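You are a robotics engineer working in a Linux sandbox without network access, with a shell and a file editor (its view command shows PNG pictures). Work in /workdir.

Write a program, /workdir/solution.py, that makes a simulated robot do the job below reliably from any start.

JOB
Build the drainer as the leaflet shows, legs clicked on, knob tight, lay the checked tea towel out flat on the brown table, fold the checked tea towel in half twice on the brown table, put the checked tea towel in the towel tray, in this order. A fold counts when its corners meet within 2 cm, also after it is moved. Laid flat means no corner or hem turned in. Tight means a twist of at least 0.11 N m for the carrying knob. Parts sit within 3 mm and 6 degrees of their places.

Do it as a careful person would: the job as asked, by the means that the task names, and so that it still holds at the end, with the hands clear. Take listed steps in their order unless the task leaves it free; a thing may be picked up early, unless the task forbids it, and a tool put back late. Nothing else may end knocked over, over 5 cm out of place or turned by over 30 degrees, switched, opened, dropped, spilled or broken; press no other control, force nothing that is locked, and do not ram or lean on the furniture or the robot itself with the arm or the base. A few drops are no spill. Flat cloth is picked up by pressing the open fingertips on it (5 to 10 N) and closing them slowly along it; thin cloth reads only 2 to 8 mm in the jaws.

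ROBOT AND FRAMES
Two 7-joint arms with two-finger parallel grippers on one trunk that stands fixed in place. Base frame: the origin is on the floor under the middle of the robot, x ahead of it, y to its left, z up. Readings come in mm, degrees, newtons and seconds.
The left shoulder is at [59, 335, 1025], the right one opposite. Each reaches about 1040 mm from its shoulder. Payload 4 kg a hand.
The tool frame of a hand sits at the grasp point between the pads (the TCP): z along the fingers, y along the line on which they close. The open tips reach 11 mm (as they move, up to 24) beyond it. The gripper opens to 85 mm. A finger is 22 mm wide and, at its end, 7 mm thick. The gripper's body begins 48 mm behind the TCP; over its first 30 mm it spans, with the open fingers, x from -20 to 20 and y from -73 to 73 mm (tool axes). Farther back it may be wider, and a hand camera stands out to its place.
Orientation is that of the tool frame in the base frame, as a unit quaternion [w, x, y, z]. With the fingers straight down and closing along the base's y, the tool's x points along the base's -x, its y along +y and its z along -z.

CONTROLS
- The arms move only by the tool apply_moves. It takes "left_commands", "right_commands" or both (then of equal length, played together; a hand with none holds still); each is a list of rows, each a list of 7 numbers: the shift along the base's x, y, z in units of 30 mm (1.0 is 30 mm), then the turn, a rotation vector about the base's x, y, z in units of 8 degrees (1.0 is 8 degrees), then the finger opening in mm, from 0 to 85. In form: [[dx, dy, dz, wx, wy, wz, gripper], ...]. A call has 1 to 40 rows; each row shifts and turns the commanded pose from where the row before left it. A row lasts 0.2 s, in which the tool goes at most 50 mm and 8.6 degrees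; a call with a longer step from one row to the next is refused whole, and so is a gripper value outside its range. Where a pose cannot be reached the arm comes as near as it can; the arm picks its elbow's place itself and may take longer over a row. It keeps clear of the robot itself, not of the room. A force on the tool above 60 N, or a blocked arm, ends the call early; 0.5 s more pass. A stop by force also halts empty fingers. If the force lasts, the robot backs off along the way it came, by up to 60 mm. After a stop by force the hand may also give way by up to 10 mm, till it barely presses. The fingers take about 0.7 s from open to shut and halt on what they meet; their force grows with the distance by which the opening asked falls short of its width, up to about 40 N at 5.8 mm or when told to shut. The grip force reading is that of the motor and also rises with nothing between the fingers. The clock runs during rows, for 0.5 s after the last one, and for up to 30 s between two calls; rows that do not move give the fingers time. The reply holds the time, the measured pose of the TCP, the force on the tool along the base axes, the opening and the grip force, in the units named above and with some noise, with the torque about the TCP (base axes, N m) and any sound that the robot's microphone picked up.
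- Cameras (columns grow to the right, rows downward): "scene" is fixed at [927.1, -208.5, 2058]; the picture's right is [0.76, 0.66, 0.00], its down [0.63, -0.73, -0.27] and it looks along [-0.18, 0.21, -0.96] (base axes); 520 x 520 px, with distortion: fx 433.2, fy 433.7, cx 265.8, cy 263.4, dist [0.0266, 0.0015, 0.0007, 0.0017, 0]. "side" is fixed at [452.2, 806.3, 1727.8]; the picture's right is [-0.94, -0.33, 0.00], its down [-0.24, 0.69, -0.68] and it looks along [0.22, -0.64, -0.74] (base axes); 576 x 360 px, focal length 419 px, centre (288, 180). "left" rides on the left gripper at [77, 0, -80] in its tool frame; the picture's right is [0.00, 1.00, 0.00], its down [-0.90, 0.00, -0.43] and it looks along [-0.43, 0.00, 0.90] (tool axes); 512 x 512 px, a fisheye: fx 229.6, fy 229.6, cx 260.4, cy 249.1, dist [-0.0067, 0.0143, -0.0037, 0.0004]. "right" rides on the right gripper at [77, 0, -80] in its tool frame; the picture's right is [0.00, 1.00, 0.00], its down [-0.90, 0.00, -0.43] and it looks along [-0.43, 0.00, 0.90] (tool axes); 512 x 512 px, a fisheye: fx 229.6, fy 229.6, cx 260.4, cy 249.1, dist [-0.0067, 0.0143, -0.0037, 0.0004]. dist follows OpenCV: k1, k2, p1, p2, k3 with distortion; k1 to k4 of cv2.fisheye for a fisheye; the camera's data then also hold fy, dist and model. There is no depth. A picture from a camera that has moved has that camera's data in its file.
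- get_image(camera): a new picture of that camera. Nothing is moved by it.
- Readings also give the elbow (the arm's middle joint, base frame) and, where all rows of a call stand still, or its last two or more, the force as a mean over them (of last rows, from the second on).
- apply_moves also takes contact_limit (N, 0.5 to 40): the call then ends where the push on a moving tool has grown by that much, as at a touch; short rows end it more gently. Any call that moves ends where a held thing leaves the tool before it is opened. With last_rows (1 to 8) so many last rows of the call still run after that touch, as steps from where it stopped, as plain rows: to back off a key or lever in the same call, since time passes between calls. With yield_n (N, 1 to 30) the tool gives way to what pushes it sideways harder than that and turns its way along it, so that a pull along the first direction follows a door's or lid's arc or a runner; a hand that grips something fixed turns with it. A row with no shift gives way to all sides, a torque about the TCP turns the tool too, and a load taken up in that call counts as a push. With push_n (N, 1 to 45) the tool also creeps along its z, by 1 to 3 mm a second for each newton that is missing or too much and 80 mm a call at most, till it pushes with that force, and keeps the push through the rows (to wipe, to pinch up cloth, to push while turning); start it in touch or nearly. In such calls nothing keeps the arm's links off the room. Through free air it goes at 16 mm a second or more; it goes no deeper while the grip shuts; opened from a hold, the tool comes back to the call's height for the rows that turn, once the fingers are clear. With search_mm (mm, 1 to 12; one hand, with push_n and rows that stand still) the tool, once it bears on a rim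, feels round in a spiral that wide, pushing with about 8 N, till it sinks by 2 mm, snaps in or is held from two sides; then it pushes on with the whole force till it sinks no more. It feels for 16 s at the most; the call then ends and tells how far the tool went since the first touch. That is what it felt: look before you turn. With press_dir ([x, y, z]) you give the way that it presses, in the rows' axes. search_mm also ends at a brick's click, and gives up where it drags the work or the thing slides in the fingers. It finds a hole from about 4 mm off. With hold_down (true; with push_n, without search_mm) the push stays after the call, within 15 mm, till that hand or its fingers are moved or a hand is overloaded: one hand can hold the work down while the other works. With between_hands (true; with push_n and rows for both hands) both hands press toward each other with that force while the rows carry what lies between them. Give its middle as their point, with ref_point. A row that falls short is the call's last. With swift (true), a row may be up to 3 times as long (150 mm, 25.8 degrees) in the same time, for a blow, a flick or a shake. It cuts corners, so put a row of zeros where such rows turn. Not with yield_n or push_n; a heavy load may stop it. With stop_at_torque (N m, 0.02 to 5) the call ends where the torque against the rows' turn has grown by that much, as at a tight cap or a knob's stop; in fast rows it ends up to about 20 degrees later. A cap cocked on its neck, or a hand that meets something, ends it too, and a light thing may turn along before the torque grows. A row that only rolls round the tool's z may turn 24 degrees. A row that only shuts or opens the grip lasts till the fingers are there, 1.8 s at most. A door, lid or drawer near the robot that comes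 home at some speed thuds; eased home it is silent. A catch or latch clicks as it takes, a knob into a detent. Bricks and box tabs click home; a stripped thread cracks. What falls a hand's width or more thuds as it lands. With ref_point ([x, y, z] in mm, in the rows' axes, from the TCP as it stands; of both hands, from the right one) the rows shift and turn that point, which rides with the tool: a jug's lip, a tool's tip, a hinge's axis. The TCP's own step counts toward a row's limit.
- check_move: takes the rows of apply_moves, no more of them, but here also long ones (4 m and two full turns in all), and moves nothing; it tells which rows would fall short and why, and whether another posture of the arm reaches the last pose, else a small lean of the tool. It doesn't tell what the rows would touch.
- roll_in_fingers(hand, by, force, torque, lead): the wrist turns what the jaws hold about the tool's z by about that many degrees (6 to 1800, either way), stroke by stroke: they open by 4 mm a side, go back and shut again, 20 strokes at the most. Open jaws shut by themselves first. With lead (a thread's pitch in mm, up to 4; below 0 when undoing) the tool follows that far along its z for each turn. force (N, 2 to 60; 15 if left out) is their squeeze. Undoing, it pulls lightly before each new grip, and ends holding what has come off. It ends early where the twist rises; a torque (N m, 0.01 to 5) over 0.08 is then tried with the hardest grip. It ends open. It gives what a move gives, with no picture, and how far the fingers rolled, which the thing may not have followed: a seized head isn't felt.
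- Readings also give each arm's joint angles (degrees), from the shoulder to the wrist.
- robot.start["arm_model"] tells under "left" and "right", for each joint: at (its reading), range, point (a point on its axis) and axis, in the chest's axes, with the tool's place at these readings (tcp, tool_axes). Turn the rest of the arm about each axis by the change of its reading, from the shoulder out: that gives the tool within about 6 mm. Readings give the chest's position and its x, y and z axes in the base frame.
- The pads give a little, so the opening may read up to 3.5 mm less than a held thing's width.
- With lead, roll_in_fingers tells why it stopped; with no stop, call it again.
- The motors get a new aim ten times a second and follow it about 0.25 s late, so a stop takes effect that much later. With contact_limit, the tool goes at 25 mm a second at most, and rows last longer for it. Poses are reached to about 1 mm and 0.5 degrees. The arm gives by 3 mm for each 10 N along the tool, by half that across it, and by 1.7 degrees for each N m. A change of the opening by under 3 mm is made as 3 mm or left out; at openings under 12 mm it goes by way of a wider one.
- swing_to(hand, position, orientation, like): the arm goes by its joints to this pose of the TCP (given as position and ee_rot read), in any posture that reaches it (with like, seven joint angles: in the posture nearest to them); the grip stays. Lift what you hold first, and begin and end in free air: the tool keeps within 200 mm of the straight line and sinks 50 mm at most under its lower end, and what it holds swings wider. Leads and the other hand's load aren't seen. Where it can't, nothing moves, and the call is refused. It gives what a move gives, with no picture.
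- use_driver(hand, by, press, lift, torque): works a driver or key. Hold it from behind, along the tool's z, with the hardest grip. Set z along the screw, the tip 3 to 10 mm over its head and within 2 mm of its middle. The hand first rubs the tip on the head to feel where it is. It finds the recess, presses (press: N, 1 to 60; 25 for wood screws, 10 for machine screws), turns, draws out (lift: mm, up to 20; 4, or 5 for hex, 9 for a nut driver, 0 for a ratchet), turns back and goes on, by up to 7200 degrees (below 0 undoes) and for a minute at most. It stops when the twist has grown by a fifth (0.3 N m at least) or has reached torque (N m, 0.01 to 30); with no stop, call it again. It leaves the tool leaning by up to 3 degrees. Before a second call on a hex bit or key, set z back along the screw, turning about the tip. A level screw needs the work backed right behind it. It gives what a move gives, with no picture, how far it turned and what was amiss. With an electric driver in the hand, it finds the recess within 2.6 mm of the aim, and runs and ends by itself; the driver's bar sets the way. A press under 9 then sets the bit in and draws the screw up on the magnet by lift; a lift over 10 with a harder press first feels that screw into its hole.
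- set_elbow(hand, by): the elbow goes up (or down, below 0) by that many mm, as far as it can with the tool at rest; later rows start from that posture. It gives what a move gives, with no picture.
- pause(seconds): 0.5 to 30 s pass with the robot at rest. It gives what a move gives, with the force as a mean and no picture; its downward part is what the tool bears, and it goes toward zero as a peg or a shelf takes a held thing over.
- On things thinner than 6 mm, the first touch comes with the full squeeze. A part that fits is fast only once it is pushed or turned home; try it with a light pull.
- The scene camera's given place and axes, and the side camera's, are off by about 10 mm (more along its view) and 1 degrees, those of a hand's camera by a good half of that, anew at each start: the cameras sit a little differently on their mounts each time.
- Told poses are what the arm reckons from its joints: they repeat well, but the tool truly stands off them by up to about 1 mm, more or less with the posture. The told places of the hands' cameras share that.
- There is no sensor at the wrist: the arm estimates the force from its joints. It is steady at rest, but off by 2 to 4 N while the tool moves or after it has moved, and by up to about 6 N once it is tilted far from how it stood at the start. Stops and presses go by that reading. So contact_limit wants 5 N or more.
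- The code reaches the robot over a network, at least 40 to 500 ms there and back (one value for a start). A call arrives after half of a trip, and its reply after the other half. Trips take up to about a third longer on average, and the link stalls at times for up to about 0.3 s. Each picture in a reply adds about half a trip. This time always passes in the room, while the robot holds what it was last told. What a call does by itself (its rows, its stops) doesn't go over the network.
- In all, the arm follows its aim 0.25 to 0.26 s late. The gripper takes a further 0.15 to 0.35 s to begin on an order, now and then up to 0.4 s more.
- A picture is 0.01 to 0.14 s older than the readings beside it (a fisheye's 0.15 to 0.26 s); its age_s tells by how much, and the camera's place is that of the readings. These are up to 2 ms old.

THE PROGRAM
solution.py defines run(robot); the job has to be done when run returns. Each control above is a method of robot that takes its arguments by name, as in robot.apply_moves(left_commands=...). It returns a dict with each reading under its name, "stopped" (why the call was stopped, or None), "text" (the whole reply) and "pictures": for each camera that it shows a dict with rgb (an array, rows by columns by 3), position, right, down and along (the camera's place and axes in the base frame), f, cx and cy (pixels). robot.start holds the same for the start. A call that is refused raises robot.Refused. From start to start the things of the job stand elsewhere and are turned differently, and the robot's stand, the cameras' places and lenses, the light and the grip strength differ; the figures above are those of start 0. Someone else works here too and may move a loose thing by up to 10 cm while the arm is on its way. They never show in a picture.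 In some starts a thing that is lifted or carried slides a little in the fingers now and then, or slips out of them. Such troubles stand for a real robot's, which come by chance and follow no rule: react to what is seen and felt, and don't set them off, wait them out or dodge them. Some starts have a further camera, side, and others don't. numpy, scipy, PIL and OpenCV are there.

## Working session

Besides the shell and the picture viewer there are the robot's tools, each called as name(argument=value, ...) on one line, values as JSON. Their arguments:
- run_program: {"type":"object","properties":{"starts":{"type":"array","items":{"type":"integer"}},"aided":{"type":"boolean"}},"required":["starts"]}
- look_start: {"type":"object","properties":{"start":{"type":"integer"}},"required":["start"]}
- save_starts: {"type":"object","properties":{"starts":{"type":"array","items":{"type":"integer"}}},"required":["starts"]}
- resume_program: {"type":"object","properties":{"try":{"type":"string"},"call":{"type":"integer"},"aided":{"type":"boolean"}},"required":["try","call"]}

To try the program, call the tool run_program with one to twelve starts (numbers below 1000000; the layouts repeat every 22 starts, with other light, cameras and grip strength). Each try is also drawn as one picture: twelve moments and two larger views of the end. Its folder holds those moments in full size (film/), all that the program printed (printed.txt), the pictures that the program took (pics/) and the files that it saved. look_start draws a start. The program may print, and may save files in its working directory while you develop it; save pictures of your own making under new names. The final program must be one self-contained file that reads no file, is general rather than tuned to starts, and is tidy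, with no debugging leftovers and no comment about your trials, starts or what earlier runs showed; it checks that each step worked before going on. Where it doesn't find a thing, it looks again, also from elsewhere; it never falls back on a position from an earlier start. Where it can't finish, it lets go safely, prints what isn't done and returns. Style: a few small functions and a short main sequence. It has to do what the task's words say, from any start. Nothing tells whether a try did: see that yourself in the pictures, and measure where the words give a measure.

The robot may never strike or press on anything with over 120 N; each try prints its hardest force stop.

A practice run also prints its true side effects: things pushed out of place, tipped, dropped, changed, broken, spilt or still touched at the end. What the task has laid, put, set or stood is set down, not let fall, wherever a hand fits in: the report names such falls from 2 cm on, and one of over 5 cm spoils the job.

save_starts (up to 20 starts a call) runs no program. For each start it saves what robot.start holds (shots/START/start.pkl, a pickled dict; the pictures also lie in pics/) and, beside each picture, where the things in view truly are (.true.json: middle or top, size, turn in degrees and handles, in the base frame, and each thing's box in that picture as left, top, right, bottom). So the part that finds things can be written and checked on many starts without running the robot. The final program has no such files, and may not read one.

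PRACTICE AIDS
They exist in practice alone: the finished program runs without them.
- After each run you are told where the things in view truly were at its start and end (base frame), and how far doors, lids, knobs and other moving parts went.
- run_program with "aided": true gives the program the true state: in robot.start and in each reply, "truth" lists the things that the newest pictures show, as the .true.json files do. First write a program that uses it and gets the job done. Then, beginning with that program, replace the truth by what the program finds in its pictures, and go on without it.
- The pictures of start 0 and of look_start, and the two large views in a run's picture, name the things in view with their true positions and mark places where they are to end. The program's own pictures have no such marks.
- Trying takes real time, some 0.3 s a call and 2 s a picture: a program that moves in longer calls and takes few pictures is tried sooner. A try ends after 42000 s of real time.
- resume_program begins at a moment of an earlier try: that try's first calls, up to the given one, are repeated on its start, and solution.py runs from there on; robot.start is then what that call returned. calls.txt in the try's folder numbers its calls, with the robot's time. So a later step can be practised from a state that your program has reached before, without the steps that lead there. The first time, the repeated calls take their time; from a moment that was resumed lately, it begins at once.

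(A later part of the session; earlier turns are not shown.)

```bash
cd /workdir; cat src/e_*.py
```

```text
# ---------------------------------------------------------------- looking

def look(arms, hand, xy, z=OVER_KNOB, heading=None):
    """A picture from straight above a spot, taken with the fingertips at height z."""
    heading = bearing(xy - SHOULDER[hand][:2]) if heading is None else heading
    arms.move({hand: pose_of(hand, xy - 77 * unit(heading), z, heading)})
    return arms.picture(hand)


def locate(arms, hand, slab, last=None, z=OVER_KNOB, heading=-30.0):
    """The place of a slab, seen from above it; the search begins where it was `last`."""
    views = [(np.array([x, y * SIDE[hand]], float), z + 70)
             for x, y in ((640, 330), (780, 330), (640, 130), (780, 130), (680, 480), (560, 300), (680, -60))]
    if last is not None:
        views = [(last[:2], z), (last[:2], z + 90), *views]
    for xy, height in views:
        pic = look(arms, hand, xy, height, heading)
        place = lying(pic, slab)
        if place is not None and np.linalg.norm(place[:2] - pic["position"][:2]) > 40:
            pic = look(arms, hand, place[:2], z, heading)
            place = lying(pic, slab)
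        if place is not None and np.linalg.norm(place[:2] - pic["position"][:2]) < 70:
            place, share = fit(pic, slab, place, [0, 1, 3], (8, 4, 2))
            if share > 0.4:
                return place if last is None else np.r_[place[:3], last[3] + wrap(place[3] - last[3], 90), 0, 0]
    raise Unfinished(f"the {slab.name} is not to be found")


def calibrate(arms, hand, slab):
    """Find a slab, and from four sides of it how the hand's camera is mounted."""
    for _ in range(3):
        place = locate(arms, hand, slab, heading=-135.0 * SIDE[hand])
        pics = [look(arms, hand, place[:2] + ahead * unit(heading * SIDE[hand]), TABLE + z, heading * SIDE[hand])
                for heading, ahead, z in ((-135, -55, 130), (-45, 55, 240), (135, -55, 240), (45, -55, 130))]
        mount, place, share = fit_mount(pics, slab, place)
        if share > 0.5:
            arms.mount[hand] += mount
            return place
    raise Unfinished(f"the {hand} camera's views of the {slab.name} disagree")


def beside(drainer, place, margin):
    return np.abs((place[..., :3] - drainer[:3]) @ stance(drainer))[..., :2].max(-1) > 82 + margin


class Drainer:
    """The drainer as far as it is built. A seat is a point of its plan with a height above the table."""

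    def __init__(self, place):
        self.slab, self.place, self.floor, self.mounted = BASE, place, TABLE + 8, []

    def spot(self, seat):
        return np.r_[placed(self.place, seat)[:2], TABLE + seat[2]]

    def find(self, arms, z=OVER_KNOB + 20):
        self.place = locate(arms, "left", self.slab, self.place, z, self.place[3] - 30)

    def ground(self, point):
        return TABLE if beside(self.place, point, 0) else self.floor

    def look_past(self, arms, xy, z=OVER_KNOB + 20):
        """A picture from above a spot, with the mounted parts painted out."""
        pic = look(arms, "left", np.array(xy[:2], float), z)
        for part, seat in self.mounted:
            paint(pic[part.tint], pic, part, self.spot(seat), 0)
        return pic


def loose_parts(pic, drainer):
    return [(kind, place) for kind, place in standing(pic, TABLE) if beside(drainer.place, place, 2 + kind.radius / 2)]


def obstacles_round(part, place, seen, drainer):
    """The drainer and the parts seen, but for the one at `place`, as rows of x, y, radius and top."""
    others = [(kind, p) for kind, p in seen if np.linalg.norm((axis_of(part, place) - p[:3])[:, :2], axis=1).min() > part.radius + 6]
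    others += [(kind, drainer.spot(seat)) for kind, seat in drainer.mounted]
    body = [(*drainer.spot((x, y, 0))[:2], 30, drainer.slab.top) for x in (-54, 0, 54) for y in (-54, 0, 54)]
    return np.array([(*p[:2], kind.radius, p[2] + kind.height) for kind, p in others] + body)


def find_part(arms, part, drainer):
    """The place of a part that stands on the table, and the obstacles round it."""
    seen = []
    for view in ((620, 170), (620, -40), (730, 70), (550, 70), (620, -200), (780, 260), (640, 480), (780, 450)):
        found = loose_parts(drainer.look_past(arms, view), drainer)
        seen += found
        for rough in sorted((p for kind, p in found if kind is part), key=lambda p: -p[1]):
            close = loose_parts(drainer.look_past(arms, rough, OVER_KNOB), drainer)
            seen += close
            for place in (p for kind, p in close if kind is part and np.linalg.norm(p - rough) < 15):
                return place, obstacles_round(part, place, seen, drainer)
    raise Lost


def strays(pic, part, drainer, reach):
    """The places, near the camera, where a part seems to stand on the drainer or to lie on its side."""
    places = [place for kind, place in standing(pic, drainer.floor)
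              if kind is part and drainer.ground(place) > TABLE and np.linalg.norm(place[:2] - pic["position"][:2]) < reach]
    for z in (drainer.floor, TABLE) if part.profile else ():
        place = fallen(pic, part, z, reach)
        if place is not None and drainer.ground(axis_of(part, place).mean(0)) == z:
            places.append(place)
    return places


def find_stray(arms, part, drainer):
    """The place of a stray part and the obstacles round it, or None."""
    views = [(x, y) for k, y in enumerate(range(460, -200, -150)) for x in (570, 720)[::(-1) ** k]]
    for view in [drainer.place, *views]:
        for rough in strays(drainer.look_past(arms, view, OVER_KNOB + 50), part, drainer, 120):
            pic = drainer.look_past(arms, axis_of(part, rough).mean(0), OVER_KNOB + (rough[2] - TABLE) / 2)
            for place in strays(pic, part, drainer, 40):
                seen = loose_parts(pic, drainer) + loose_parts(drainer.look_past(arms, (620, 110)), drainer)
                return place, obstacles_round(part, place, seen, drainer)
    return None


# ---------------------------------------------------------------- choosing grasps


def opening_for(part):
    return 2 * part.radius + 16


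def carrying(pose, place, goal):
    """The pose that brings a thing, held at `place` in `pose`, to `goal`."""
    turn = Rotation.from_matrix(stance(goal) @ stance(place).T)
    return posed(goal[:3] + turn.apply(pose[:3] - place[:3]), turn * turn_of(pose), 170)


def room(points, obstacles):
    """The least distance of points from upright cylinders."""
    apart = np.linalg.norm(points[:, None, :2] - obstacles[:, :2], axis=2) - obstacles[:, 2]
    return np.maximum(apart, points[:, None, 2] - obstacles[:, 3]).min(initial=100)


def hand_points(pose, opening):
    sections = [(0, 11, 8), (20, 11, 11), (38, 12, 14), (50, 18, 30), (62, 18, 46), (75, 20, 60), (100, 20, 60)]
    points = [(x, share * min(73, opening / 2 + out), -back) for back, thick, out in sections
              for x in (-thick, thick) for share in (-1, -0.7, 0.7, 1)]
    points += [(x, y, -back) for x, back in ((-42, 104), (45, 102), (70, 92), (97, 100)) for y in (-20, 0, 20)]
    return pose[:3] + turn_of(pose).apply(np.concatenate([points, *(circle(48, -back) for back in range(135, 350, 35))]))


def comfortable(pose):
    """Whether the left arm reaches a pose clear of the partition, with its wrist neither straight nor wound up."""
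    outward, reach = bearing(pose[:2] - SHOULDER["left"][:2]), reach_needed("left", pose)
    ahead, aside = pose[4:] @ unit(outward), pose[4:] @ unit(outward + 90)
    bent = -20 < ahead < max(reach / 7 - 50, abs(aside))
    return 340 < reach < REACH and bent and -150 <= pose[3] - 180 - outward <= 145 and wrist_of(pose)[1] < max(380, pose[1] + 10)


def best_grasp(part, place, poses, obstacles, liking):
    """Of the poses, the one that keeps clearest of the obstacles and is liked best."""
    poses, obstacles = list(filter(comfortable, poses)), obstacles[obstacles[:, 3] > place[2] + 9]
    if not poses:
        raise Unfinished(f"a {part.name} is out of reach")
    return max(poses, key=lambda p: min(12, room(hand_points(p, opening_for(part)), obstacles)) + liking(p))


def standing_grasp(part, place, obstacles, yaw=170):
    """A grasp of a standing part: upright if there is one in reach, and best with this yaw."""
    def pose(heading, lean):
        slope = np.tan(np.radians(lean))
        ahead = slope * min(part.height - part.grip, 20) / 2 * unit(heading)
        return np.r_[place[:2] + ahead, place[2] + max(part.grip, 1 + 11 * abs(slope)), heading + 180, lean * unit(heading)]

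    outward = bearing(place[:2] - SHOULDER["left"][:2])
    poses = [pose(outward + turn, lean) for turn in range(-145, 141, 10) for lean in (0, 8, -8, 15, -15, 22, 30, 40)]
    poses = [p for p in poses if reach_needed("left", shifted(p, z=110)) < REACH]
    return best_grasp(part, place, poses, obstacles, lambda p: -4 * p[4:].any() - 0.1 * np.hypot(*p[4:]) - 0.01 * abs(p[3] - yaw))


def camera_height(pose):
    return pose[2] + turn_of(pose).apply([97, 0, -100])[2]


def can_stand(pose, place):
    """Whether the hand can lean far enough to stand up a part that it takes in this pose."""
    upright = carrying(pose, place, np.zeros(6))
    return np.hypot(*upright[4:]) < 80 and camera_height(upright) > 28


def slanted(part, place, lean, yaw, side=0):
    """The grasp of a lying part that turns into this lean and yaw when the part stands."""
    pose = carrying(np.r_[0, 0, part.grip + 8, yaw + side, lean * unit(side)], np.zeros(6), place)
    along = turn_of(pose).apply([0, 0, 1])
    spare = part.radius - 1.5 - 11 * abs(unit(lean)[0]) - (part.radius + 15) * abs(unit(side)[1])
    return shifted(pose, *along * min(12, spare / -along[2]))


def lying_grasp(part, place, obstacles):
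    """A grasp of a part on its side, if possible slanting towards its foot."""
    def liking(pose):
        slant, side = -pose[4:] @ unit(place[3]), pose[4:] @ unit(place[3] + 90)
        return 7 * can_stand(pose, place) - abs(slant - 32) / 15 - abs(side) / 2 - np.random.rand()

    poses = [slanted(part, place, lean, yaw, side)
             for lean in (45, 52, 60, 75, 90, 105, 120) for yaw in (0, 180) for side in (0, 10, -10, 22, -22)]
    poses = [pose for pose in poses if camera_height(pose) > place[2] + 15]
    return best_grasp(part, place, poses, obstacles, liking)


def free_spot(part, pose, place, obstacles):
    """The pose that puts a part, taken at `place` in `pose`, on the table: upright, or else lying ready for a slanted grasp."""
    if can_stand(pose, place):
        goals = [(np.r_[0, 0, TABLE, yaw, 0, 0], []) for yaw in range(0, 360, 20)]
    else:
        sides = [on_side(part, np.zeros(2), TABLE, top) for top in range(0, 360, 20)]
        goals = [(goal, [slanted(part, goal, *hold)]) for goal in sides for hold in ((45, 0), (60, 180))]
    spots = [spot for spot in grid((560, -40), (710, 250), 0, 14).reshape(-1, 3)
             if np.linalg.norm(spot[:2] - SHOULDER["left"][:2]) < 650]
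    options = []
    for goal, later in goals:
        poses = [carrying(pose, place, goal), *later]
        hand, axis = np.concatenate([hand_points(p, opening_for(part)) for p in poses]), axis_of(part, goal)
        for spot in spots:
            clear = min(30, room(hand + spot, obstacles), room(axis + spot, obstacles) - part.radius)
            merit = clear - max(0, 630 - spot[0]) / 8 - abs(poses[0][3] - pose[3]) / 40
            options.append((merit, [shifted(p, *spot) for p in poses]))
    return next(poses[0] for _, poses in sorted(options, key=lambda option: -option[0]) if all(map(comfortable, poses)))


# ---------------------------------------------------------------- handling parts

def hover(arms, pose, z, opening=None):
    return arms.move({"left": in_reach("left", raised(pose, z))}, opening)


def rise(arms, z):
    pose = shifted(arms.aim["left"], z=15)
    arms.move({"left": [pose, in_reach("left", raised(pose, z))]})


def lower(arms, goal, early):
    """Go over a pose and down to it, feeling for a touch from `early` mm above; gives the height that is left."""
    over = [in_reach("left", raised(goal, z)) for z in (arms.aim["left"][2], min(arms.aim["left"][2], goal[2] + 100))]
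    arms.move({"left": [*over, shifted(goal, z=early)]})
    arms.move({"left": shifted(goal, z=-10)}, step=4, contact_limit=7)
    return arms.aim["left"][2] - goal[2]


def release(arms, opening, z=OVER_KNOB):
    arms.carried = None
    arms.fingers(["left"], [opening])
    rise(arms, z)


def grasp(arms, part, give=3.5):
    """Shut the fingers and lift the part above the others; if they do not meet its width, open them and rise."""
    arms.fingers(["left"], [0])
    if abs(arms.width("left") - 2 * part.radius + 0.5) > give:
        release(arms, opening_for(part))
        return False
    arms.carried = arms.width("left")
    rise(arms, arms.aim["left"][2] + 110)
    return True


def set_aside(arms, part, pose, place, obstacles):
    for _ in range(3):
        goal = free_spot(part, pose, place, obstacles)
        z = arms.aim["left"][2]
        hover(arms, np.r_[goal[:3], (goal[3] + arms.aim["left"][3]) / 2, 0, 0], z)
        if lower(arms, goal, 30) < 18:
            return release(arms, opening_for(part))
        rise(arms, z)
        obstacles = np.r_[obstacles, [[*goal[:2], 30, OVER_CUPS]]]
    raise Unfinished(f"there is no room to set a {part.name} down")


def pick_up(arms, part, drainer, yaw):
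    """End with a part in the upright left hand; gives the grasp, the part's former place and the obstacles round it."""
    for _ in range(6):
        place, obstacles = find_part(arms, part, drainer)
        pose = standing_grasp(part, place, obstacles, yaw)
        arms.move({"left": [raised(pose, OVER_CUPS + 20), raised(pose, TABLE + part.height + 30)]}, opening_for(part))
        pic = arms.picture("left")
        now = fit(pic, part, place, [0, 1], (4, 2))[0]
        still_there = np.linalg.norm(now - place) < 5 and contrast(pic, part, now[:3]) > 0.4 * part.contrast
        if not (still_there and arms.move({"left": pose}, step=15)):
            rise(arms, OVER_KNOB)
        elif not grasp(arms, part):
            raise Lost
        elif pose[4:].any():
            set_aside(arms, part, pose, place, obstacles)
        else:
            return pose, place, obstacles
    raise Lost


def recover(arms, part, drainer):
    """Stand stray parts of a kind on the table."""
    for _ in range(6):
        found = find_stray(arms, part, drainer)
        if found is None:
            return
        place, obstacles = found
        pose = (lying_grasp if place[4:].any() else standing_grasp)(part, place, obstacles)
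        arms.lift_elbow("left")
        hover(arms, np.r_[pose[:4], 0, 0], OVER_KNOB + 30, opening_for(part))
        lower(arms, shifted(pose, z=9), 30)
        if grasp(arms, part, 6):
            rise(arms, arms.aim["left"][2] + part.grip * place[4:].any())
            set_aside(arms, part, pose, place, obstacles)
        hover(arms, np.r_[arms.aim["left"][:4], 0, 0], OVER_KNOB + 30)


# ---------------------------------------------------------------- the drainer

def sink_in(arms, goal, depth, force):
    """Lower the held part into a fit that is `depth` deep, feeling for the way in; True if it got there."""
    def short():
        return arms.aim["left"][2] - goal[2] > max(1.5, depth / 3.5) and not arms.heard("snap")

    lower(arms, goal, depth + 12)
    if short():
        arms.fingers(["left"], [0] * 4, push_n=8, press_dir=DOWN)
    if short():
        arms.fingers(["left"], [0] * 10, push_n=force, search_mm=4, press_dir=DOWN)
    return not short()


def grip_at(part, drainer, seat):
    """The pose that holds a part on its seat, the camera towards the drainer's middle."""
    heading = bearing(-np.array(seat[:2])) if any(seat[:2]) else -45
    return np.r_[drainer.spot(seat) + [0, 0, part.grip], drainer.place[3] + heading + 180, 0, 0]


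def carry_over(arms, part, drainer, seat):
    """Take the held part over its seat, well in from the table's edge, and see that the drainer is still there."""
    over = raised(grip_at(part, drainer, seat), part.grip + (OVER_KNOB if part is CUP else OVER_CUPS + 15))
    way = [arms.aim["left"] + share * (over - arms.aim["left"]) for share in (0.2, 0.75)]
    arms.move({"left": [in_reach("left", np.r_[max(p[0], 630), p[1], over[2], p[3:]]) for p in way] + [over]})
    now, share = fit(arms.picture("left"), drainer.slab, drainer.place, [0, 1, 3], (6, 3, 2))
    if share < 0.25 or np.linalg.norm(now - drainer.place) > 2:
        drainer.find(arms, OVER_KNOB + part.grip)


def put_on(arms, part, drainer, seat, depth, force=8):
    """Fetch a part and bring it down on its seat, unless it has fallen there; ends holding it."""
    lost = False
    for _ in range(8):
        arms.lift_elbow("left")
        drainer.find(arms)
        try:
            if contrast(arms.picture("left"), part, drainer.spot(seat)) > 0.8 * part.contrast:
                hover(arms, grip_at(part, drainer, seat), OVER_KNOB + 20, opening_for(part) - 6)
                lower(arms, shifted(grip_at(part, drainer, seat), z=10), 20)
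                return arms.fingers(["left"], [0])
            if lost:
                recover(arms, part, drainer)
            taken, lost = pick_up(arms, part, drainer, grip_at(part, drainer, seat)[3]), False
            carry_over(arms, part, drainer, seat)
            if sink_in(arms, grip_at(part, drainer, seat), depth, force):
                arms.carried = None
                return
            rise(arms, OVER_KNOB + part.grip)
            set_aside(arms, part, *taken)
        except Lost:
            lost = True
            release(arms, opening_for(part), OVER_KNOB + 30)
    raise Unfinished(f"a {part.name} is lost" if lost else f"a {part.name} does not go into its place")


def height_at(arms, spot):
    """How far the top of what stands there is above a spot, by touch."""
    arms.fingers(["left"], [0])
    return lower(arms, np.r_[spot, arms.aim["left"][3], 0, 0], 14)


def click_leg_on(arms, drainer, peg):
    put_on(arms, LEG, drainer, peg, 12, 45)
    if not arms.heard("snap"):
        arms.fingers(["left"], [0] * 10, push_n=45)
    clicked, top = arms.heard("snap"), np.r_[arms.aim["left"][:2], TABLE + peg[2] + LEG.height]
    release(arms, opening_for(LEG), OVER_CUPS)
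    if not clicked:
        height_at(arms, top)
        arms.fingers(["left"], [0] * 12, push_n=45)
        clicked = arms.heard("snap")
        rise(arms, OVER_CUPS)
        if not clicked and abs(height_at(arms, top)) > 1.5:
            raise Unfinished("a leg does not click on")
        rise(arms, OVER_CUPS)
    drainer.mounted.append((LEG, peg))


def try_plate(arms, seat):
    """Take the plate by its boss and set it on the legs' pins; if it does not go on, put it back."""
    plate = locate(arms, "left", PLATE, heading=0.0)
    plate[3] = seat[3] + wrap(plate[3] - seat[3], 90)
    pose = np.r_[plate[:2] + [1, 0], TABLE + BOSS.grip, 180, 18, 0]
    arms.move({"left": [raised(pose, OVER_CUPS + 20), shifted(pose, z=60)]}, 42)
    now, share = fit(arms.picture("left"), PLATE, plate, [0, 1, 3], (4, 2))
    if not (share > 0.3 and np.linalg.norm(now - plate) < 4 and arms.move({"left": pose}, step=15) and grasp(arms, BOSS)):
        return False
    over = shifted(seat, z=45)
    arms.move({"left": carrying(pose, plate, over)})
    for twist in (0, 0.6, -0.6):
        held, share = fit(arms.picture("left"), PLATE, over, [0, 1, 2, 3], (12, 6, 3, 2))
        before = arms.aim["left"].copy()
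        if share > 0.25 and sink_in(arms, carrying(before, held, seat + [0, 0, 0, twist, 0, 0]), 10, 10):
            return True
        arms.move({"left": [raised(arms.aim["left"], before[2]), before]})
    lower(arms, pose, 12)
    return False


def put_plate_on(arms, drainer):
    for _ in range(4):
        drainer.find(arms, OVER_KNOB)
        seat = raised(drainer.place, SEATED_PLATE.top)
        try:
            seated = try_plate(arms, seat)
        except Lost:
            seated = False
        release(arms, 38)
        if seated:
            drainer.slab, drainer.place, drainer.floor = SEATED_PLATE, seat, seat[2]
            return drainer.mounted.append((BOSS, (0, 0, 72)))
    raise Unfinished("the plate does not go on the legs")


def screw_knob_on(arms, drainer):
    put_on(arms, KNOB, drainer, (0, 0, 100), 3)
    top = np.r_[arms.aim["left"][:2], TABLE + 92 + KNOB.height]
    arms.fingers(["left"], [0] * 3, push_n=5)
    for _ in range(6):
        arms.take(arms.robot.roll_in_fingers(hand="left", by=1440, force=20, torque=0.18, lead=1.25))
        arms.opening["left"] = arms.width("left")
        if "torque" in (arms.reply["stopped"] or ""):
            break
    else:
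        raise Unfinished("the knob does not get tight")
    rise(arms, OVER_KNOB + 10)
    if abs(height_at(arms, top)) > 2.5:
        raise Unfinished("the knob is not screwed down")
    rise(arms, OVER_KNOB + 10)
    drainer.mounted.append((KNOB, (0, 0, 92)))


def lay_in(arms, part, drainer, seat, depth):
    put_on(arms, part, drainer, seat, depth)
    release(arms, opening_for(part) - 6)
    drainer.mounted.append((part, seat))


def build_drainer(arms):
    """Legs, plate, ring, knob and cups, in the leaflet's order; gives the drainer's place."""
    drainer = Drainer(calibrate(arms, "left", BASE))
    for peg in PEGS:
        click_leg_on(arms, drainer, peg)
    put_plate_on(arms, drainer)
    lay_in(arms, RING, drainer, (0, 0, 78), 14)
    screw_knob_on(arms, drainer)
    for hole in HOLES:
        lay_in(arms, CUP, drainer, hole, 70)
    return drainer.place
```

```bash
cd /workdir; cat src/f_*.py
```

```text
# ---------------------------------------------------------------- seeing the towel
# A cover marks the spots of the table's plan that the towel lies on.

TOWEL = np.array([512.0, 369.0])
PACKET = np.array([251.0, 184.0])
BITE = 17.0   # how far the fingertips reach in from a hem that is held by its faces
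PLAN = grid((440, -600), (1100, 600), TABLE, 2)
SPOTS = PLAN[..., :2]
TABLE_EDGE = Slab("table's edge", "wood", lambda eye: pieces(np.linspace((0, 150, 0), (0, -150, 0), 21)), *[None] * 4)
Layout = namedtuple("Layout", "edge lane free tray")


def lay_of_the_land(arms, drainer):
    """The table's near edge, the middle of the lane between tray and drainer, where a hand has room, and the tray."""
    park(arms, "left")
    tray = calibrate(arms, "right", TRAY)
    right = placed(tray, [(x, TRAY.size[1] / 2, 0) for x in np.array([-0.5, 0.5]) * TRAY.size[0]])[:, 1].max()
    left = placed(drainer, np.array(PEGS) * 82 / 68)[:, 1].min()
    lane = min((left + right) / 2, right + 300)
    for y in (0, -60, 60):
        arms.move({"right": view_pose("right", lane + y)})
        edge, share = fit(arms.picture("right"), TABLE_EDGE, [500, lane + y, TABLE, 0, 0, 0], [0], (14, 5, 2))
        if share > 0.4:
            free = beside(drainer, PLAN, 68) & (np.abs(outside(tray, PLAN)) > 30)
            return Layout(edge[0], lane, free & (SPOTS[..., 0] > edge[0] + 12) & (SPOTS[..., 0] < 895), tray)
    raise Unfinished("the table's edge is not to be found")


def outside(tray, points):
    """How far points lie outside the tray's rim."""
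    return (np.abs((points - tray[:3]) @ stance(tray))[..., :2] - np.divide(TRAY.size, 2)).max(-1)


def view_pose(hand, y, x=555.0):
    return pose_of(hand, (x, y), TABLE + 256, 0, (10, 0))


def overhead(arms, hand):
    return in_reach(hand, raised(arms.aim[hand], OVER_KNOB + 10))


def park_pose(hand):
    return view_pose(hand, 400 * SIDE[hand], 520)


def ready_pose(hand):
    return end_grip(hand, (530, 0, 0), 130, 0, 260, 50)


def park(arms, hand):
    """Take a hand out of the way, its wrist bent down."""
    if arms.reply[hand + "_joint angles"][5] < -20:
        arms.move({hand: [raised(arms.aim[hand], TABLE + 220), ready_pose(hand)]}, 85)
        arms.lift_elbow(hand)
        arms.swing(hand, park_pose(hand), WRIST_DOWN)
    arms.move({hand: [overhead(arms, hand), park_pose(hand)]}, 85)


def cover_seen(arms, hands, y, height):
    """The towel's cover as the first hand sees it left of `y`, and the last one right of it."""
    pics = [arms.picture(hand) for hand in hands]
    red, white = (np.where(SPOTS[..., 1] > y, *(sample(p, p[tint], PLAN + [0, 0, height]) for p in (pics[0], pics[-1]))) > least
                  for tint, least in (("red", 0.3), ("white", 0.45)))
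    body = cv2.morphologyEx(cv2.morphologyEx(np.uint8(red), cv2.MORPH_OPEN, disc(1)), cv2.MORPH_CLOSE, disc(7))
    body = cv2.morphologyEx(body | white & cv2.dilate(body, disc(4)), cv2.MORPH_CLOSE, disc(3))
    labels = ndimage.label(ndimage.binary_fill_holes(body))[0]
    return labels == 1 + np.bincount(labels.ravel(), minlength=2)[1:].argmax()


def survey(arms, views, height=2):
    """The towel's cover; `views` gives the y from which each hand looks."""
    for x in (555, 680, 500):
        arms.move({h: [overhead(arms, h), view_pose(h, y, x)] for h, y in views.items()}, 85)
        cover = cover_seen(arms, views, np.mean(list(views.values())), height)
        if cover.sum() > 1500:
            return cover
    raise Unfinished("the towel is not to be found")


def survey_lane(arms, layout):
    return survey(arms, {hand: layout.lane + 150 * SIDE[hand] for hand in HANDS})


def heading_of(cover):
    """The bearing across the cover's longer side."""
    _, sides, angle = cv2.minAreaRect(SPOTS[cover].astype(np.float32))
    return wrap(angle + 90 * (sides[0] > sides[1]), 180)


def corners_of(cover, heading):
    """Far left, near left, near right and far right, as seen along `heading`."""
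    points = SPOTS[cover]
    return np.array([points[np.argmax(points @ unit(heading + turn))] for turn in (45, 135, -135, -45)])


def share_of(cover, size):
    return 4 * cover.sum() / np.prod(size)


def bluntness(cover):
    """The largest share of a disc round a corner that the towel covers: about 0.3 if no corner is turned in."""
    return max(cover[np.linalg.norm(SPOTS - corner, axis=-1) < 28].mean() for corner in corners_of(cover, heading_of(cover)))


def is_rectangle(cover, size, slack):
    """Whether the cover is a full rectangle with sharp corners and sides within `slack` of this size."""
    corners = corners_of(cover, heading_of(cover))
    excess = np.linalg.norm(corners - np.roll(corners, 1, axis=0), axis=1) - np.tile(size, 2)
    full = share_of(cover, size) > 1 - slack / size[1]
    return np.abs(excess).max() < slack and full and bluntness(cover) < 0.35 + slack / 600


# ---------------------------------------------------------------- handling cloth

def on_table(hand, xy, heading, lean=0.0):
    """The pose, leaning no more than it has to, in which the shut fingertips touch the table."""
    towards = heading + 180 * (unit(heading) @ (xy - SHOULDER[hand][:2]) < 0)
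    pose = pose_of(hand, xy, TABLE, heading, lean * unit(towards), towards)
    return shifted(pose, z=11 * np.sin(np.radians(np.linalg.norm(pose[4:]))))


def touch_down(arms, poses, opening):
    poses = {hand: shifted(pose, z=3 - tip_loss(opening)) for hand, pose in poses.items()}
    arms.move({h: [raised(arms.aim[h], TABLE + 60), shifted(p, z=70), shifted(p, z=22)] for h, p in poses.items()}, opening)
    arms.move(poses, step=5, contact_limit=8)


def lift(arms, hands, height=70):
    arms.move({hand: [shifted(arms.aim[hand], z=15), shifted(arms.aim[hand], z=height)] for hand in hands}, step=30)


def let_go(arms, hands, opening):
    arms.fingers(hands, [opening])
    lift(arms, hands)


def gripping(arms):
    return [hand for hand in HANDS if arms.opening[hand] == 0 and arms.width(hand) > 0.25]


def tighten(arms):
    """Fingers that have halted on the cloth with little force are told anew to shut."""
    for _ in range(2):
        slack = [hand for hand in gripping(arms) if arms.reply[hand + "_finger_force"] < 20]
        if slack:
            arms.fingers(slack, [3.2, 0])


def gather(arms, poses, opening, force):
    """Press the open fingertips on the cloth, shut them slowly along it and lift a little."""
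    touch_down(arms, poses, opening)
    closing = np.linspace(opening, 0, 4 + int(opening / 12))
    arms.fingers(poses, [opening] * 2 + [*closing, 0], push_n=force, press_dir=DOWN)
    arms.move({hand: shifted(arms.aim[hand], z=20) for hand in poses}, step=10)
    tighten(arms)


def pinch(arms, poses, middle, opening):
    """Take hold of one layer; a hand that misses or takes a wad tries again, wider and nearer the middle."""
    for wider, thickest in ((0, 3.8), (8, 4.6), (16, 30)):
        gather(arms, {h: shifted(p, *(wider * unit(bearing(middle - p[:2])))) for h, p in poses.items()}, opening + wider, 8)
        poses = {hand: pose for hand, pose in poses.items() if not 0.25 < arms.width(hand) < thickest}
        if not poses:
            return True
        arms.move({hand: shifted(arms.aim[hand], z=-15) for hand in poses})
        let_go(arms, poses, opening + wider + 8)
    return False


def press_and_slide(arms, paths, opening):
    """Move the cloth, with all its layers, under the fingertips; the paths have one pose per row."""
    touch_down(arms, {hand: path[0] for hand, path in paths.items()}, opening)
    arms.play({hand: [(arms.aim[hand] + pose - path[0], opening) for pose in [path[0]] * 2 + [*path, path[-1]]]
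               for hand, path in paths.items()}, push_n=10, press_dir=DOWN)
    lift(arms, paths)


def string_out(arms, layout):
    """Put the towel back in the lane with whichever hand still has it."""
    holding = gripping(arms)
    if len(holding) == 2:
        arms.fingers(["left"], [40])
    for hand in holding[-1:]:
        park(arms, HANDS[hand == "left"])
        start = arms.aim[hand][0] - layout.edge, (arms.aim[hand][1] - layout.lane) * SIDE[hand], 400, 15
        way = [start, (start[0], -40, 400, 15), (290, -60, 400, 40), (250, 170, 15, 12)]
        arms.move({hand: [pose_of(hand, (layout.edge + x, layout.lane + y * SIDE[hand]), TABLE + z, 0, (lean, 0))
                          for x, y, z, lean in way]}, step=30)
        let_go(arms, [hand], 40)


def carry_between(arms, layout, headings, way, width):
    """Take the towel, `width` between the hands, along rows of x from the table's edge, height and lean."""
    paths = {h: [pose_of(h, (layout.edge + x, layout.lane + SIDE[h] * width / 2), TABLE + z, headings[h], (lean, 0))
                 for x, z, lean in way] for h in HANDS}
    arms.move(paths, step=30)
    tighten(arms)
    return len(gripping(arms)) == 2


def apart(arms):
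    return np.linalg.norm(arms.aim["left"][:2] - arms.aim["right"][:2])


def spread(arms, width, **options):
    arms.move({hand: shifted(arms.aim[hand], y=SIDE[hand] * (width - apart(arms)) / 2) for hand in HANDS}, **options)
    return apart(arms)


def stretch(arms, least):
    """Draw the hands apart until the cloth is taut, which a second pull confirms; gives the width to hold it at."""
    spread(arms, max(least, apart(arms) + 12), step=12)
    width = spread(arms, TOWEL[0], step=5, contact_limit=5)
    while width < TOWEL[0] - 100 and spread(arms, TOWEL[0], step=5, contact_limit=5) > width + 12:
        width = apart(arms)
    return width - 6


# ---------------------------------------------------------------- laying the towel out

def best_spot(hand, cover, layout, merit, heading, margin=11):
    """The spot of most merit where both fingertips, closing across `heading`, are well on the cloth."""
    depth, across = 2 * ndimage.distance_transform_edt(cover), 10 * unit(heading + 90)
    fits = np.minimum(*(ndimage.shift(depth, s * across, order=1) for s in (1, -1))) >= margin
    fits &= layout.free & (np.linalg.norm(SPOTS - SHOULDER[hand][:2], axis=-1) < 890)
    if not fits.any():
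        raise Unfinished("the towel lies where it cannot be pinched")
    return SPOTS[fits][np.argmax(merit[fits])]


def facing(hand, xy, wanted):
    """The heading nearest to the wanted one in which the hand reaches a spot without leaning far."""
    outward = bearing(xy - SHOULDER[hand][:2])
    return next((h for h in np.linspace(wanted, outward, 10) if -20 < on_table(hand, xy, h)[4:] @ unit(h) < 35), outward)


def take_hold(arms, cover, poses, opening):
    """Pinch with both hands, one after the other where they would be in each other's way."""
    middle, distance = SPOTS[cover].mean(0), np.linalg.norm(poses["left"][:2] - poses["right"][:2])
    if distance > 220:
        return pinch(arms, poses, middle, opening)
    park(arms, "right")
    if not pinch(arms, {"left": poses["left"]}, middle, 32):
        return False
    arms.move({"left": np.r_[shifted(arms.aim["left"], y=max(10, 135 - distance))[:5], -35]})
    return pinch(arms, {"right": poses["right"]}, middle, opening)


def open_heap(arms, layout, cover):
    """Take a heap by its left tip and by the hem at its middle, untwist what is between and lay it down."""
    heading = heading_of(cover)
    along, depth = SPOTS @ unit(heading + 90), SPOTS @ unit(heading)
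    middle = (along[cover].min() + along[cover].max()) / 2
    tip = best_spot("left", cover, layout, along - depth, heading - 15, 7)
    hem = best_spot("right", cover, layout, -depth - 3 * np.abs(along - middle), heading, 8)
    poses = {"left": on_table("left", tip, heading - 15, 20), "right": on_table("right", hem, heading + 45, 12)}
    return take_hold(arms, cover, poses, 36) and draw_over_table(arms, layout, {"left": 0, "right": 135}, -1, 320)


def lay_by_hem(arms, layout, cover, ahead, side):
    """Take the two corners that are far (side 1) or near (side -1) as seen along `ahead`, and lay the towel down."""
    poses, headings = {}, {}
    for hand in HANDS:
        merit = SPOTS @ (SIDE[hand] * unit(ahead + 90) + side * unit(ahead))
        heading = facing(hand, best_spot(hand, cover, layout, merit, ahead), ahead)
        poses[hand] = on_table(hand, best_spot(hand, cover, layout, merit, heading), heading, 12)
        headings[hand] = heading - ahead
    return take_hold(arms, cover, poses, 32) and draw_over_table(arms, layout, headings, side, apart(arms))


def draw_over_table(arms, layout, headings, side, span):
    """Hang the towel up taut and lay it down, the held hem leading: away over the table's edge, or towards the robot."""
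    arms.move({hand: shifted(arms.aim[hand], y=SIDE[hand] * 30 * (apart(arms) < 170), z=60) for hand in HANDS})
    if not carry_between(arms, layout, headings, [(140, 410, 20) if side > 0 else (260, 410, 35)], np.clip(span - 25, 185, 300)):
        return False
    width = stretch(arms, span - 30)
    hang, *way = ([(-45, 410, 10), (-45, 300, 10), (0, 210, 10), (220, 70, 15), (345, 20, 24), (378, 8, 24)] if side > 0
                  else [(400, 430, 55), (380, 380, 52), (360, 340, 48), (100, 90, 25), (5, 14, 20)])
    if len(gripping(arms)) < 2 or not carry_between(arms, layout, headings, [hang], width):
        return False
    arms.fingers(HANDS, [0] * 2)
    if not carry_between(arms, layout, headings, way, width):
        return False
    if side > 0:
        arms.fingers(HANDS, [0] * 2, push_n=7, press_dir=DOWN)
        arms.play({h: [(shifted(arms.aim[h], y=SIDE[h] * 20 * share), 44 * share) for share in (0.2, 0.4, 0.6, 0.8, 1, 1)]
                   for h in HANDS}, push_n=7, press_dir=DOWN)
    let_go(arms, HANDS, 44 if side > 0 else 30)
    return True


def fetch(arms, layout, cover):
    """Pinch, with the nearer hand, a towel that has come to lie outside the lane."""
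    middle = SPOTS[cover].mean(0)
    hand = HANDS[int(middle[1] < layout.lane)]
    heading = bearing(middle - SHOULDER[hand][:2])
    spot = best_spot(hand, cover, layout, -np.linalg.norm(SPOTS - middle, axis=-1), heading)
    park(arms, HANDS[hand == "left"])
    pinch(arms, {hand: shifted(on_table(hand, spot, heading), z=5)}, middle, 40)


def lies_crosswise(cover):
    """Whether the towel's longer side clearly runs away from the robot."""
    deep, wide = (np.ptp(SPOTS[cover] @ unit(wrap(heading_of(cover), 90) + turn)) for turn in (0, 90))
    return deep > min(1.25 * wide, max(wide, TOWEL[1] + 20))


def lay_flat(arms, layout, untouched):
    """Lay the towel by its near and its far hem in turn, or by a side hem to turn it, until it is flat; gives its cover."""
    side = -1
    for attempt in range(18):
        cover = survey_lane(arms, layout)
        heading, stray = heading_of(cover), np.mean(layout.free[cover] & (outside(layout.tray, PLAN[cover]) > 0)) < 0.55
        if is_rectangle(cover, TOWEL, min(22, 12 + attempt)) and abs(heading) < 30 and SPOTS[cover][:, 0].min() > layout.edge - 8:
            return cover
        side, heading = (-1, heading) if lies_crosswise(cover) else (side, wrap(heading, 90))
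        if untouched and attempt == 0 and abs(heading) < 45 and share_of(cover, TOWEL) < 0.24:
            laid = open_heap(arms, layout, cover)
        else:
            laid = fetch(arms, layout, cover) if stray else lay_by_hem(arms, layout, cover, heading, side)
        if laid:
            side = -side
        else:
            string_out(arms, layout)
    raise Unfinished("the towel does not come to lie flat")


# ---------------------------------------------------------------- folding the towel

def fold_lengthwise(arms, layout, cover):
    """Lift the flat towel by the ends of its long middle line and draw it back over the table's edge."""
    far_left, near_left, near_right, far_right = corners_of(cover, heading_of(cover))
    ends = {"left": (far_left + near_left) / 2, "right": (far_right + near_right) / 2}
    middle = (ends["left"] + ends["right"]) / 2
    inward = {hand: bearing(middle - end) for hand, end in ends.items()}
    poses = {hand: on_table(hand, ends[hand] + 13 * unit(inward[hand]), inward[hand]) for hand in HANDS}
    way = [(180, 110, 0), (120, 220, 0), (-40, 220, 0), (-40, 90, 0), (20, 45, 0), (190, 20, 0), (205, 10, 0)]
    if pinch(arms, poses, middle, 36) and carry_between(arms, layout, {h: -90 * SIDE[h] for h in HANDS}, way, apart(arms)):
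        let_go(arms, HANDS, 16)
    string_out(arms, layout)


def turn_strip(arms, layout, cover):
    """Swing the strip a quarter round under the shut fingertips, so that its left end comes near the table's edge."""
    heading = heading_of(cover)
    start, goal = corners_of(cover, heading).mean(0), np.array([layout.edge + TOWEL[0] / 2 + 18, layout.lane - 30])

    def pose(hand, out, lean, towards, share):
        middle = start + (goal - start) * [np.sin(share * np.pi / 2), share ** 3]
        pose = pose_of(hand, middle + out * unit((heading - 90) * (1 - share)), TABLE, towards + 90 * share - 45,
                       lean * (0.3 + 0.7 * share) * unit(towards))
        return shifted(pose, z=13 * np.sin(np.radians(np.hypot(*pose[4:]))))

    press_and_slide(arms, {hand: [pose(hand, *role, share) for share in np.linspace(0, 1, 37)]
                           for hand, *role in (("left", -180, 25, -30), ("right", 165, 42, 20))}, 0.0)


def near_hem(cover):
    """The middle of the cover's near end with the bearing across that end, and half its width."""
    left, right = corners_of(cover, wrap(heading_of(cover), 90))[1:3]
    return np.r_[(left + right) / 2, bearing(left - right) - 90], np.linalg.norm(left - right) / 2


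def jut_out(arms, layout, height):
    """Slide the folded towel until its near end juts squarely over the table's edge; gives that end."""
    park(arms, "left")
    aimed = False
    for _ in range(6):
        hem, half = near_hem(survey(arms, {"right": layout.lane - 50}, height))
        if aimed and hem[0] < layout.edge - 3:
            break
        aimed = hem[0] > layout.edge + 3 and abs(hem[2]) < 12
        goal, inside = (-26, 62) if aimed else (30, 200)
        goal = np.array([layout.edge + goal, np.clip(hem[1], layout.lane - 55, layout.lane - 5), 0])
        way = np.linspace(hem, goal, min(36, 4 + int(np.abs((hem - goal) * (1, 1, 2)).max() / 7)))
        press_and_slide(arms, {"right": [shifted(on_table("right", h[:2] + inside * unit(h[2]), h[2]), z=height) for h in way]}, 85)
    return hem, half


def end_grip(hand, hem, half, ahead, z, pitch):
    """The pose of a hand that comes from the side and behind, with its jaws on the two faces of a hem."""
    tip = placed(np.r_[hem[:2], TABLE, hem[2], 0, 0], [ahead, SIDE[hand] * half, z])
    turn = Rotation.from_euler("ZYZ", [hem[2], pitch, -51 * SIDE[hand]], degrees=True)
    return posed(tip, turn * turn_of([0, 0, 0, 90 * SIDE[hand], 90, 0]), 70 * SIDE[hand])


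def carry_end(arms, hem, half, way, step=30):
    """Take the held end along rows of distance ahead of `hem`, height and pitch."""
    arms.move({hand: [end_grip(hand, hem, half, *row) for row in way] for hand in HANDS}, step=step)
    tighten(arms)


def take_end(arms, layout, height):
    """Take the folded towel by both near corners, with all its layers, and lift them; gives where, and the hands' half span."""
    for _ in range(3):
        hem, half = jut_out(arms, layout, height)
        hem, half = np.array([layout.edge - 6, hem[1], 0]), half - 26
        way = [(half + 66, 15, 90, 40), (half + 60, -6, -8, 15), (half, 0, -8, 15)]
        for hand in HANDS:
            park(arms, hand)
            arms.swing(hand, ready_pose(hand), WRIST_BACK)
        arms.move({hand: [end_grip(hand, hem, *row) for row in way] for hand in HANDS}, 70)
        arms.play({hand: [(end_grip(hand, hem, half, 0, min(height, 34 - 0.6 * w), 15), w) for w in (60, 50, 40, 25, 10, 0, 0)]
                   for hand in HANDS})
        tighten(arms)
        if len(gripping(arms)) == 2:
            carry_end(arms, hem, half, [(2, 25, 25), (20, 110, 45), (20, 280, 50)])
            return hem, half
        arms.fingers(HANDS, [70])
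        arms.move({hand: [end_grip(hand, hem, *row) for row in way[::-1]] for hand in HANDS})
        park(arms, "right")
    raise Unfinished("the folded towel's end cannot be gripped")


def lay_end(arms, hem, half, z):
    """Lay the held end down on `hem` and let go; False if a hand had lost it."""
    carry_end(arms, hem, half, [(BITE, z, 65)], 10)
    held = len(gripping(arms)) == 2
    let_go(arms, HANDS, 26)
    for hand in HANDS:
        park(arms, hand)
    return held


def fold_across(arms, layout):
    """Hang the strip up by one end, draw its lower half on to the table and lay the held end back on the other."""
    edge, half = take_end(arms, layout, 4)
    carry_end(arms, edge, half, [(-40, 525, 50), (-40, 400, 50)])
    carry_end(arms, edge, half, [(5, 290, 55), (150, 250, 55), (370, 250, 55), (285, 250, 55), (175, 140, 57)], 25)
    cover = cover_seen(arms, HANDS[::-1], edge[1], 3) & (SPOTS[..., 0] < edge[0] + 130)
    seen = cover.sum() > 500
    hem = near_hem(cover)[0] if seen else edge + [30, 0, 0]
    for row in ((110, 105, 58), (60, 58, 62)):
        for hand in HANDS:
            arms.lift_elbow(hand)
        carry_end(arms, hem, half, [row], 15)
    return lay_end(arms, hem, half, 15) and seen


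def fold_twice(arms, layout, cover, slack):
    """Fold the flat towel in half twice; False if a fold does not come out even."""
    fold_lengthwise(arms, layout, cover)
    cover = survey_lane(arms, layout)
    if not is_rectangle(cover, TOWEL / [1, 2], slack):
        return False
    turn_strip(arms, layout, cover)
    return fold_across(arms, layout) and is_rectangle(survey(arms, {"right": layout.lane - 50}, 6), PACKET, slack)


# ---------------------------------------------------------------- putting the towel away

def put_in_tray(arms, layout, slack):
    """Hang the folded towel over the tray's far end and lay it in; False if it does not come to lie there."""
    tray = locate(arms, "right", TRAY, layout.tray, OVER_KNOB + 60, 45.0)
    hem, half = np.r_[placed(tray, [14 - TOWEL[0] / 4, 0, 0])[:2], tray[3]], take_end(arms, layout, 6)[1]
    carry_end(arms, hem, half, [(120, 310, 25), (228, 300, 15)])
    carry_end(arms, hem, half, [(225, 240, 15), (180, 180, 25), (50, 55, 62)], 20)
    if not lay_end(arms, hem, half, 26):
        return False
    tray = locate(arms, "right", TRAY, tray, OVER_KNOB + 60, 45.0)
    cover = survey(arms, {"right": tray[1]}, 10)
    return outside(tray, PLAN[cover]).max() < 5 and is_rectangle(cover, PACKET, slack)


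def finish_towel(arms, drainer):
    layout = lay_of_the_land(arms, drainer)
    for attempt in range(4):
        cover = lay_flat(arms, layout, attempt == 0)
        slack = 15 + 2 * attempt
        if fold_twice(arms, layout, cover, slack) and put_in_tray(arms, layout, slack):
            return
    raise Unfinished("the towel does not come to lie evenly folded in the tray")
```

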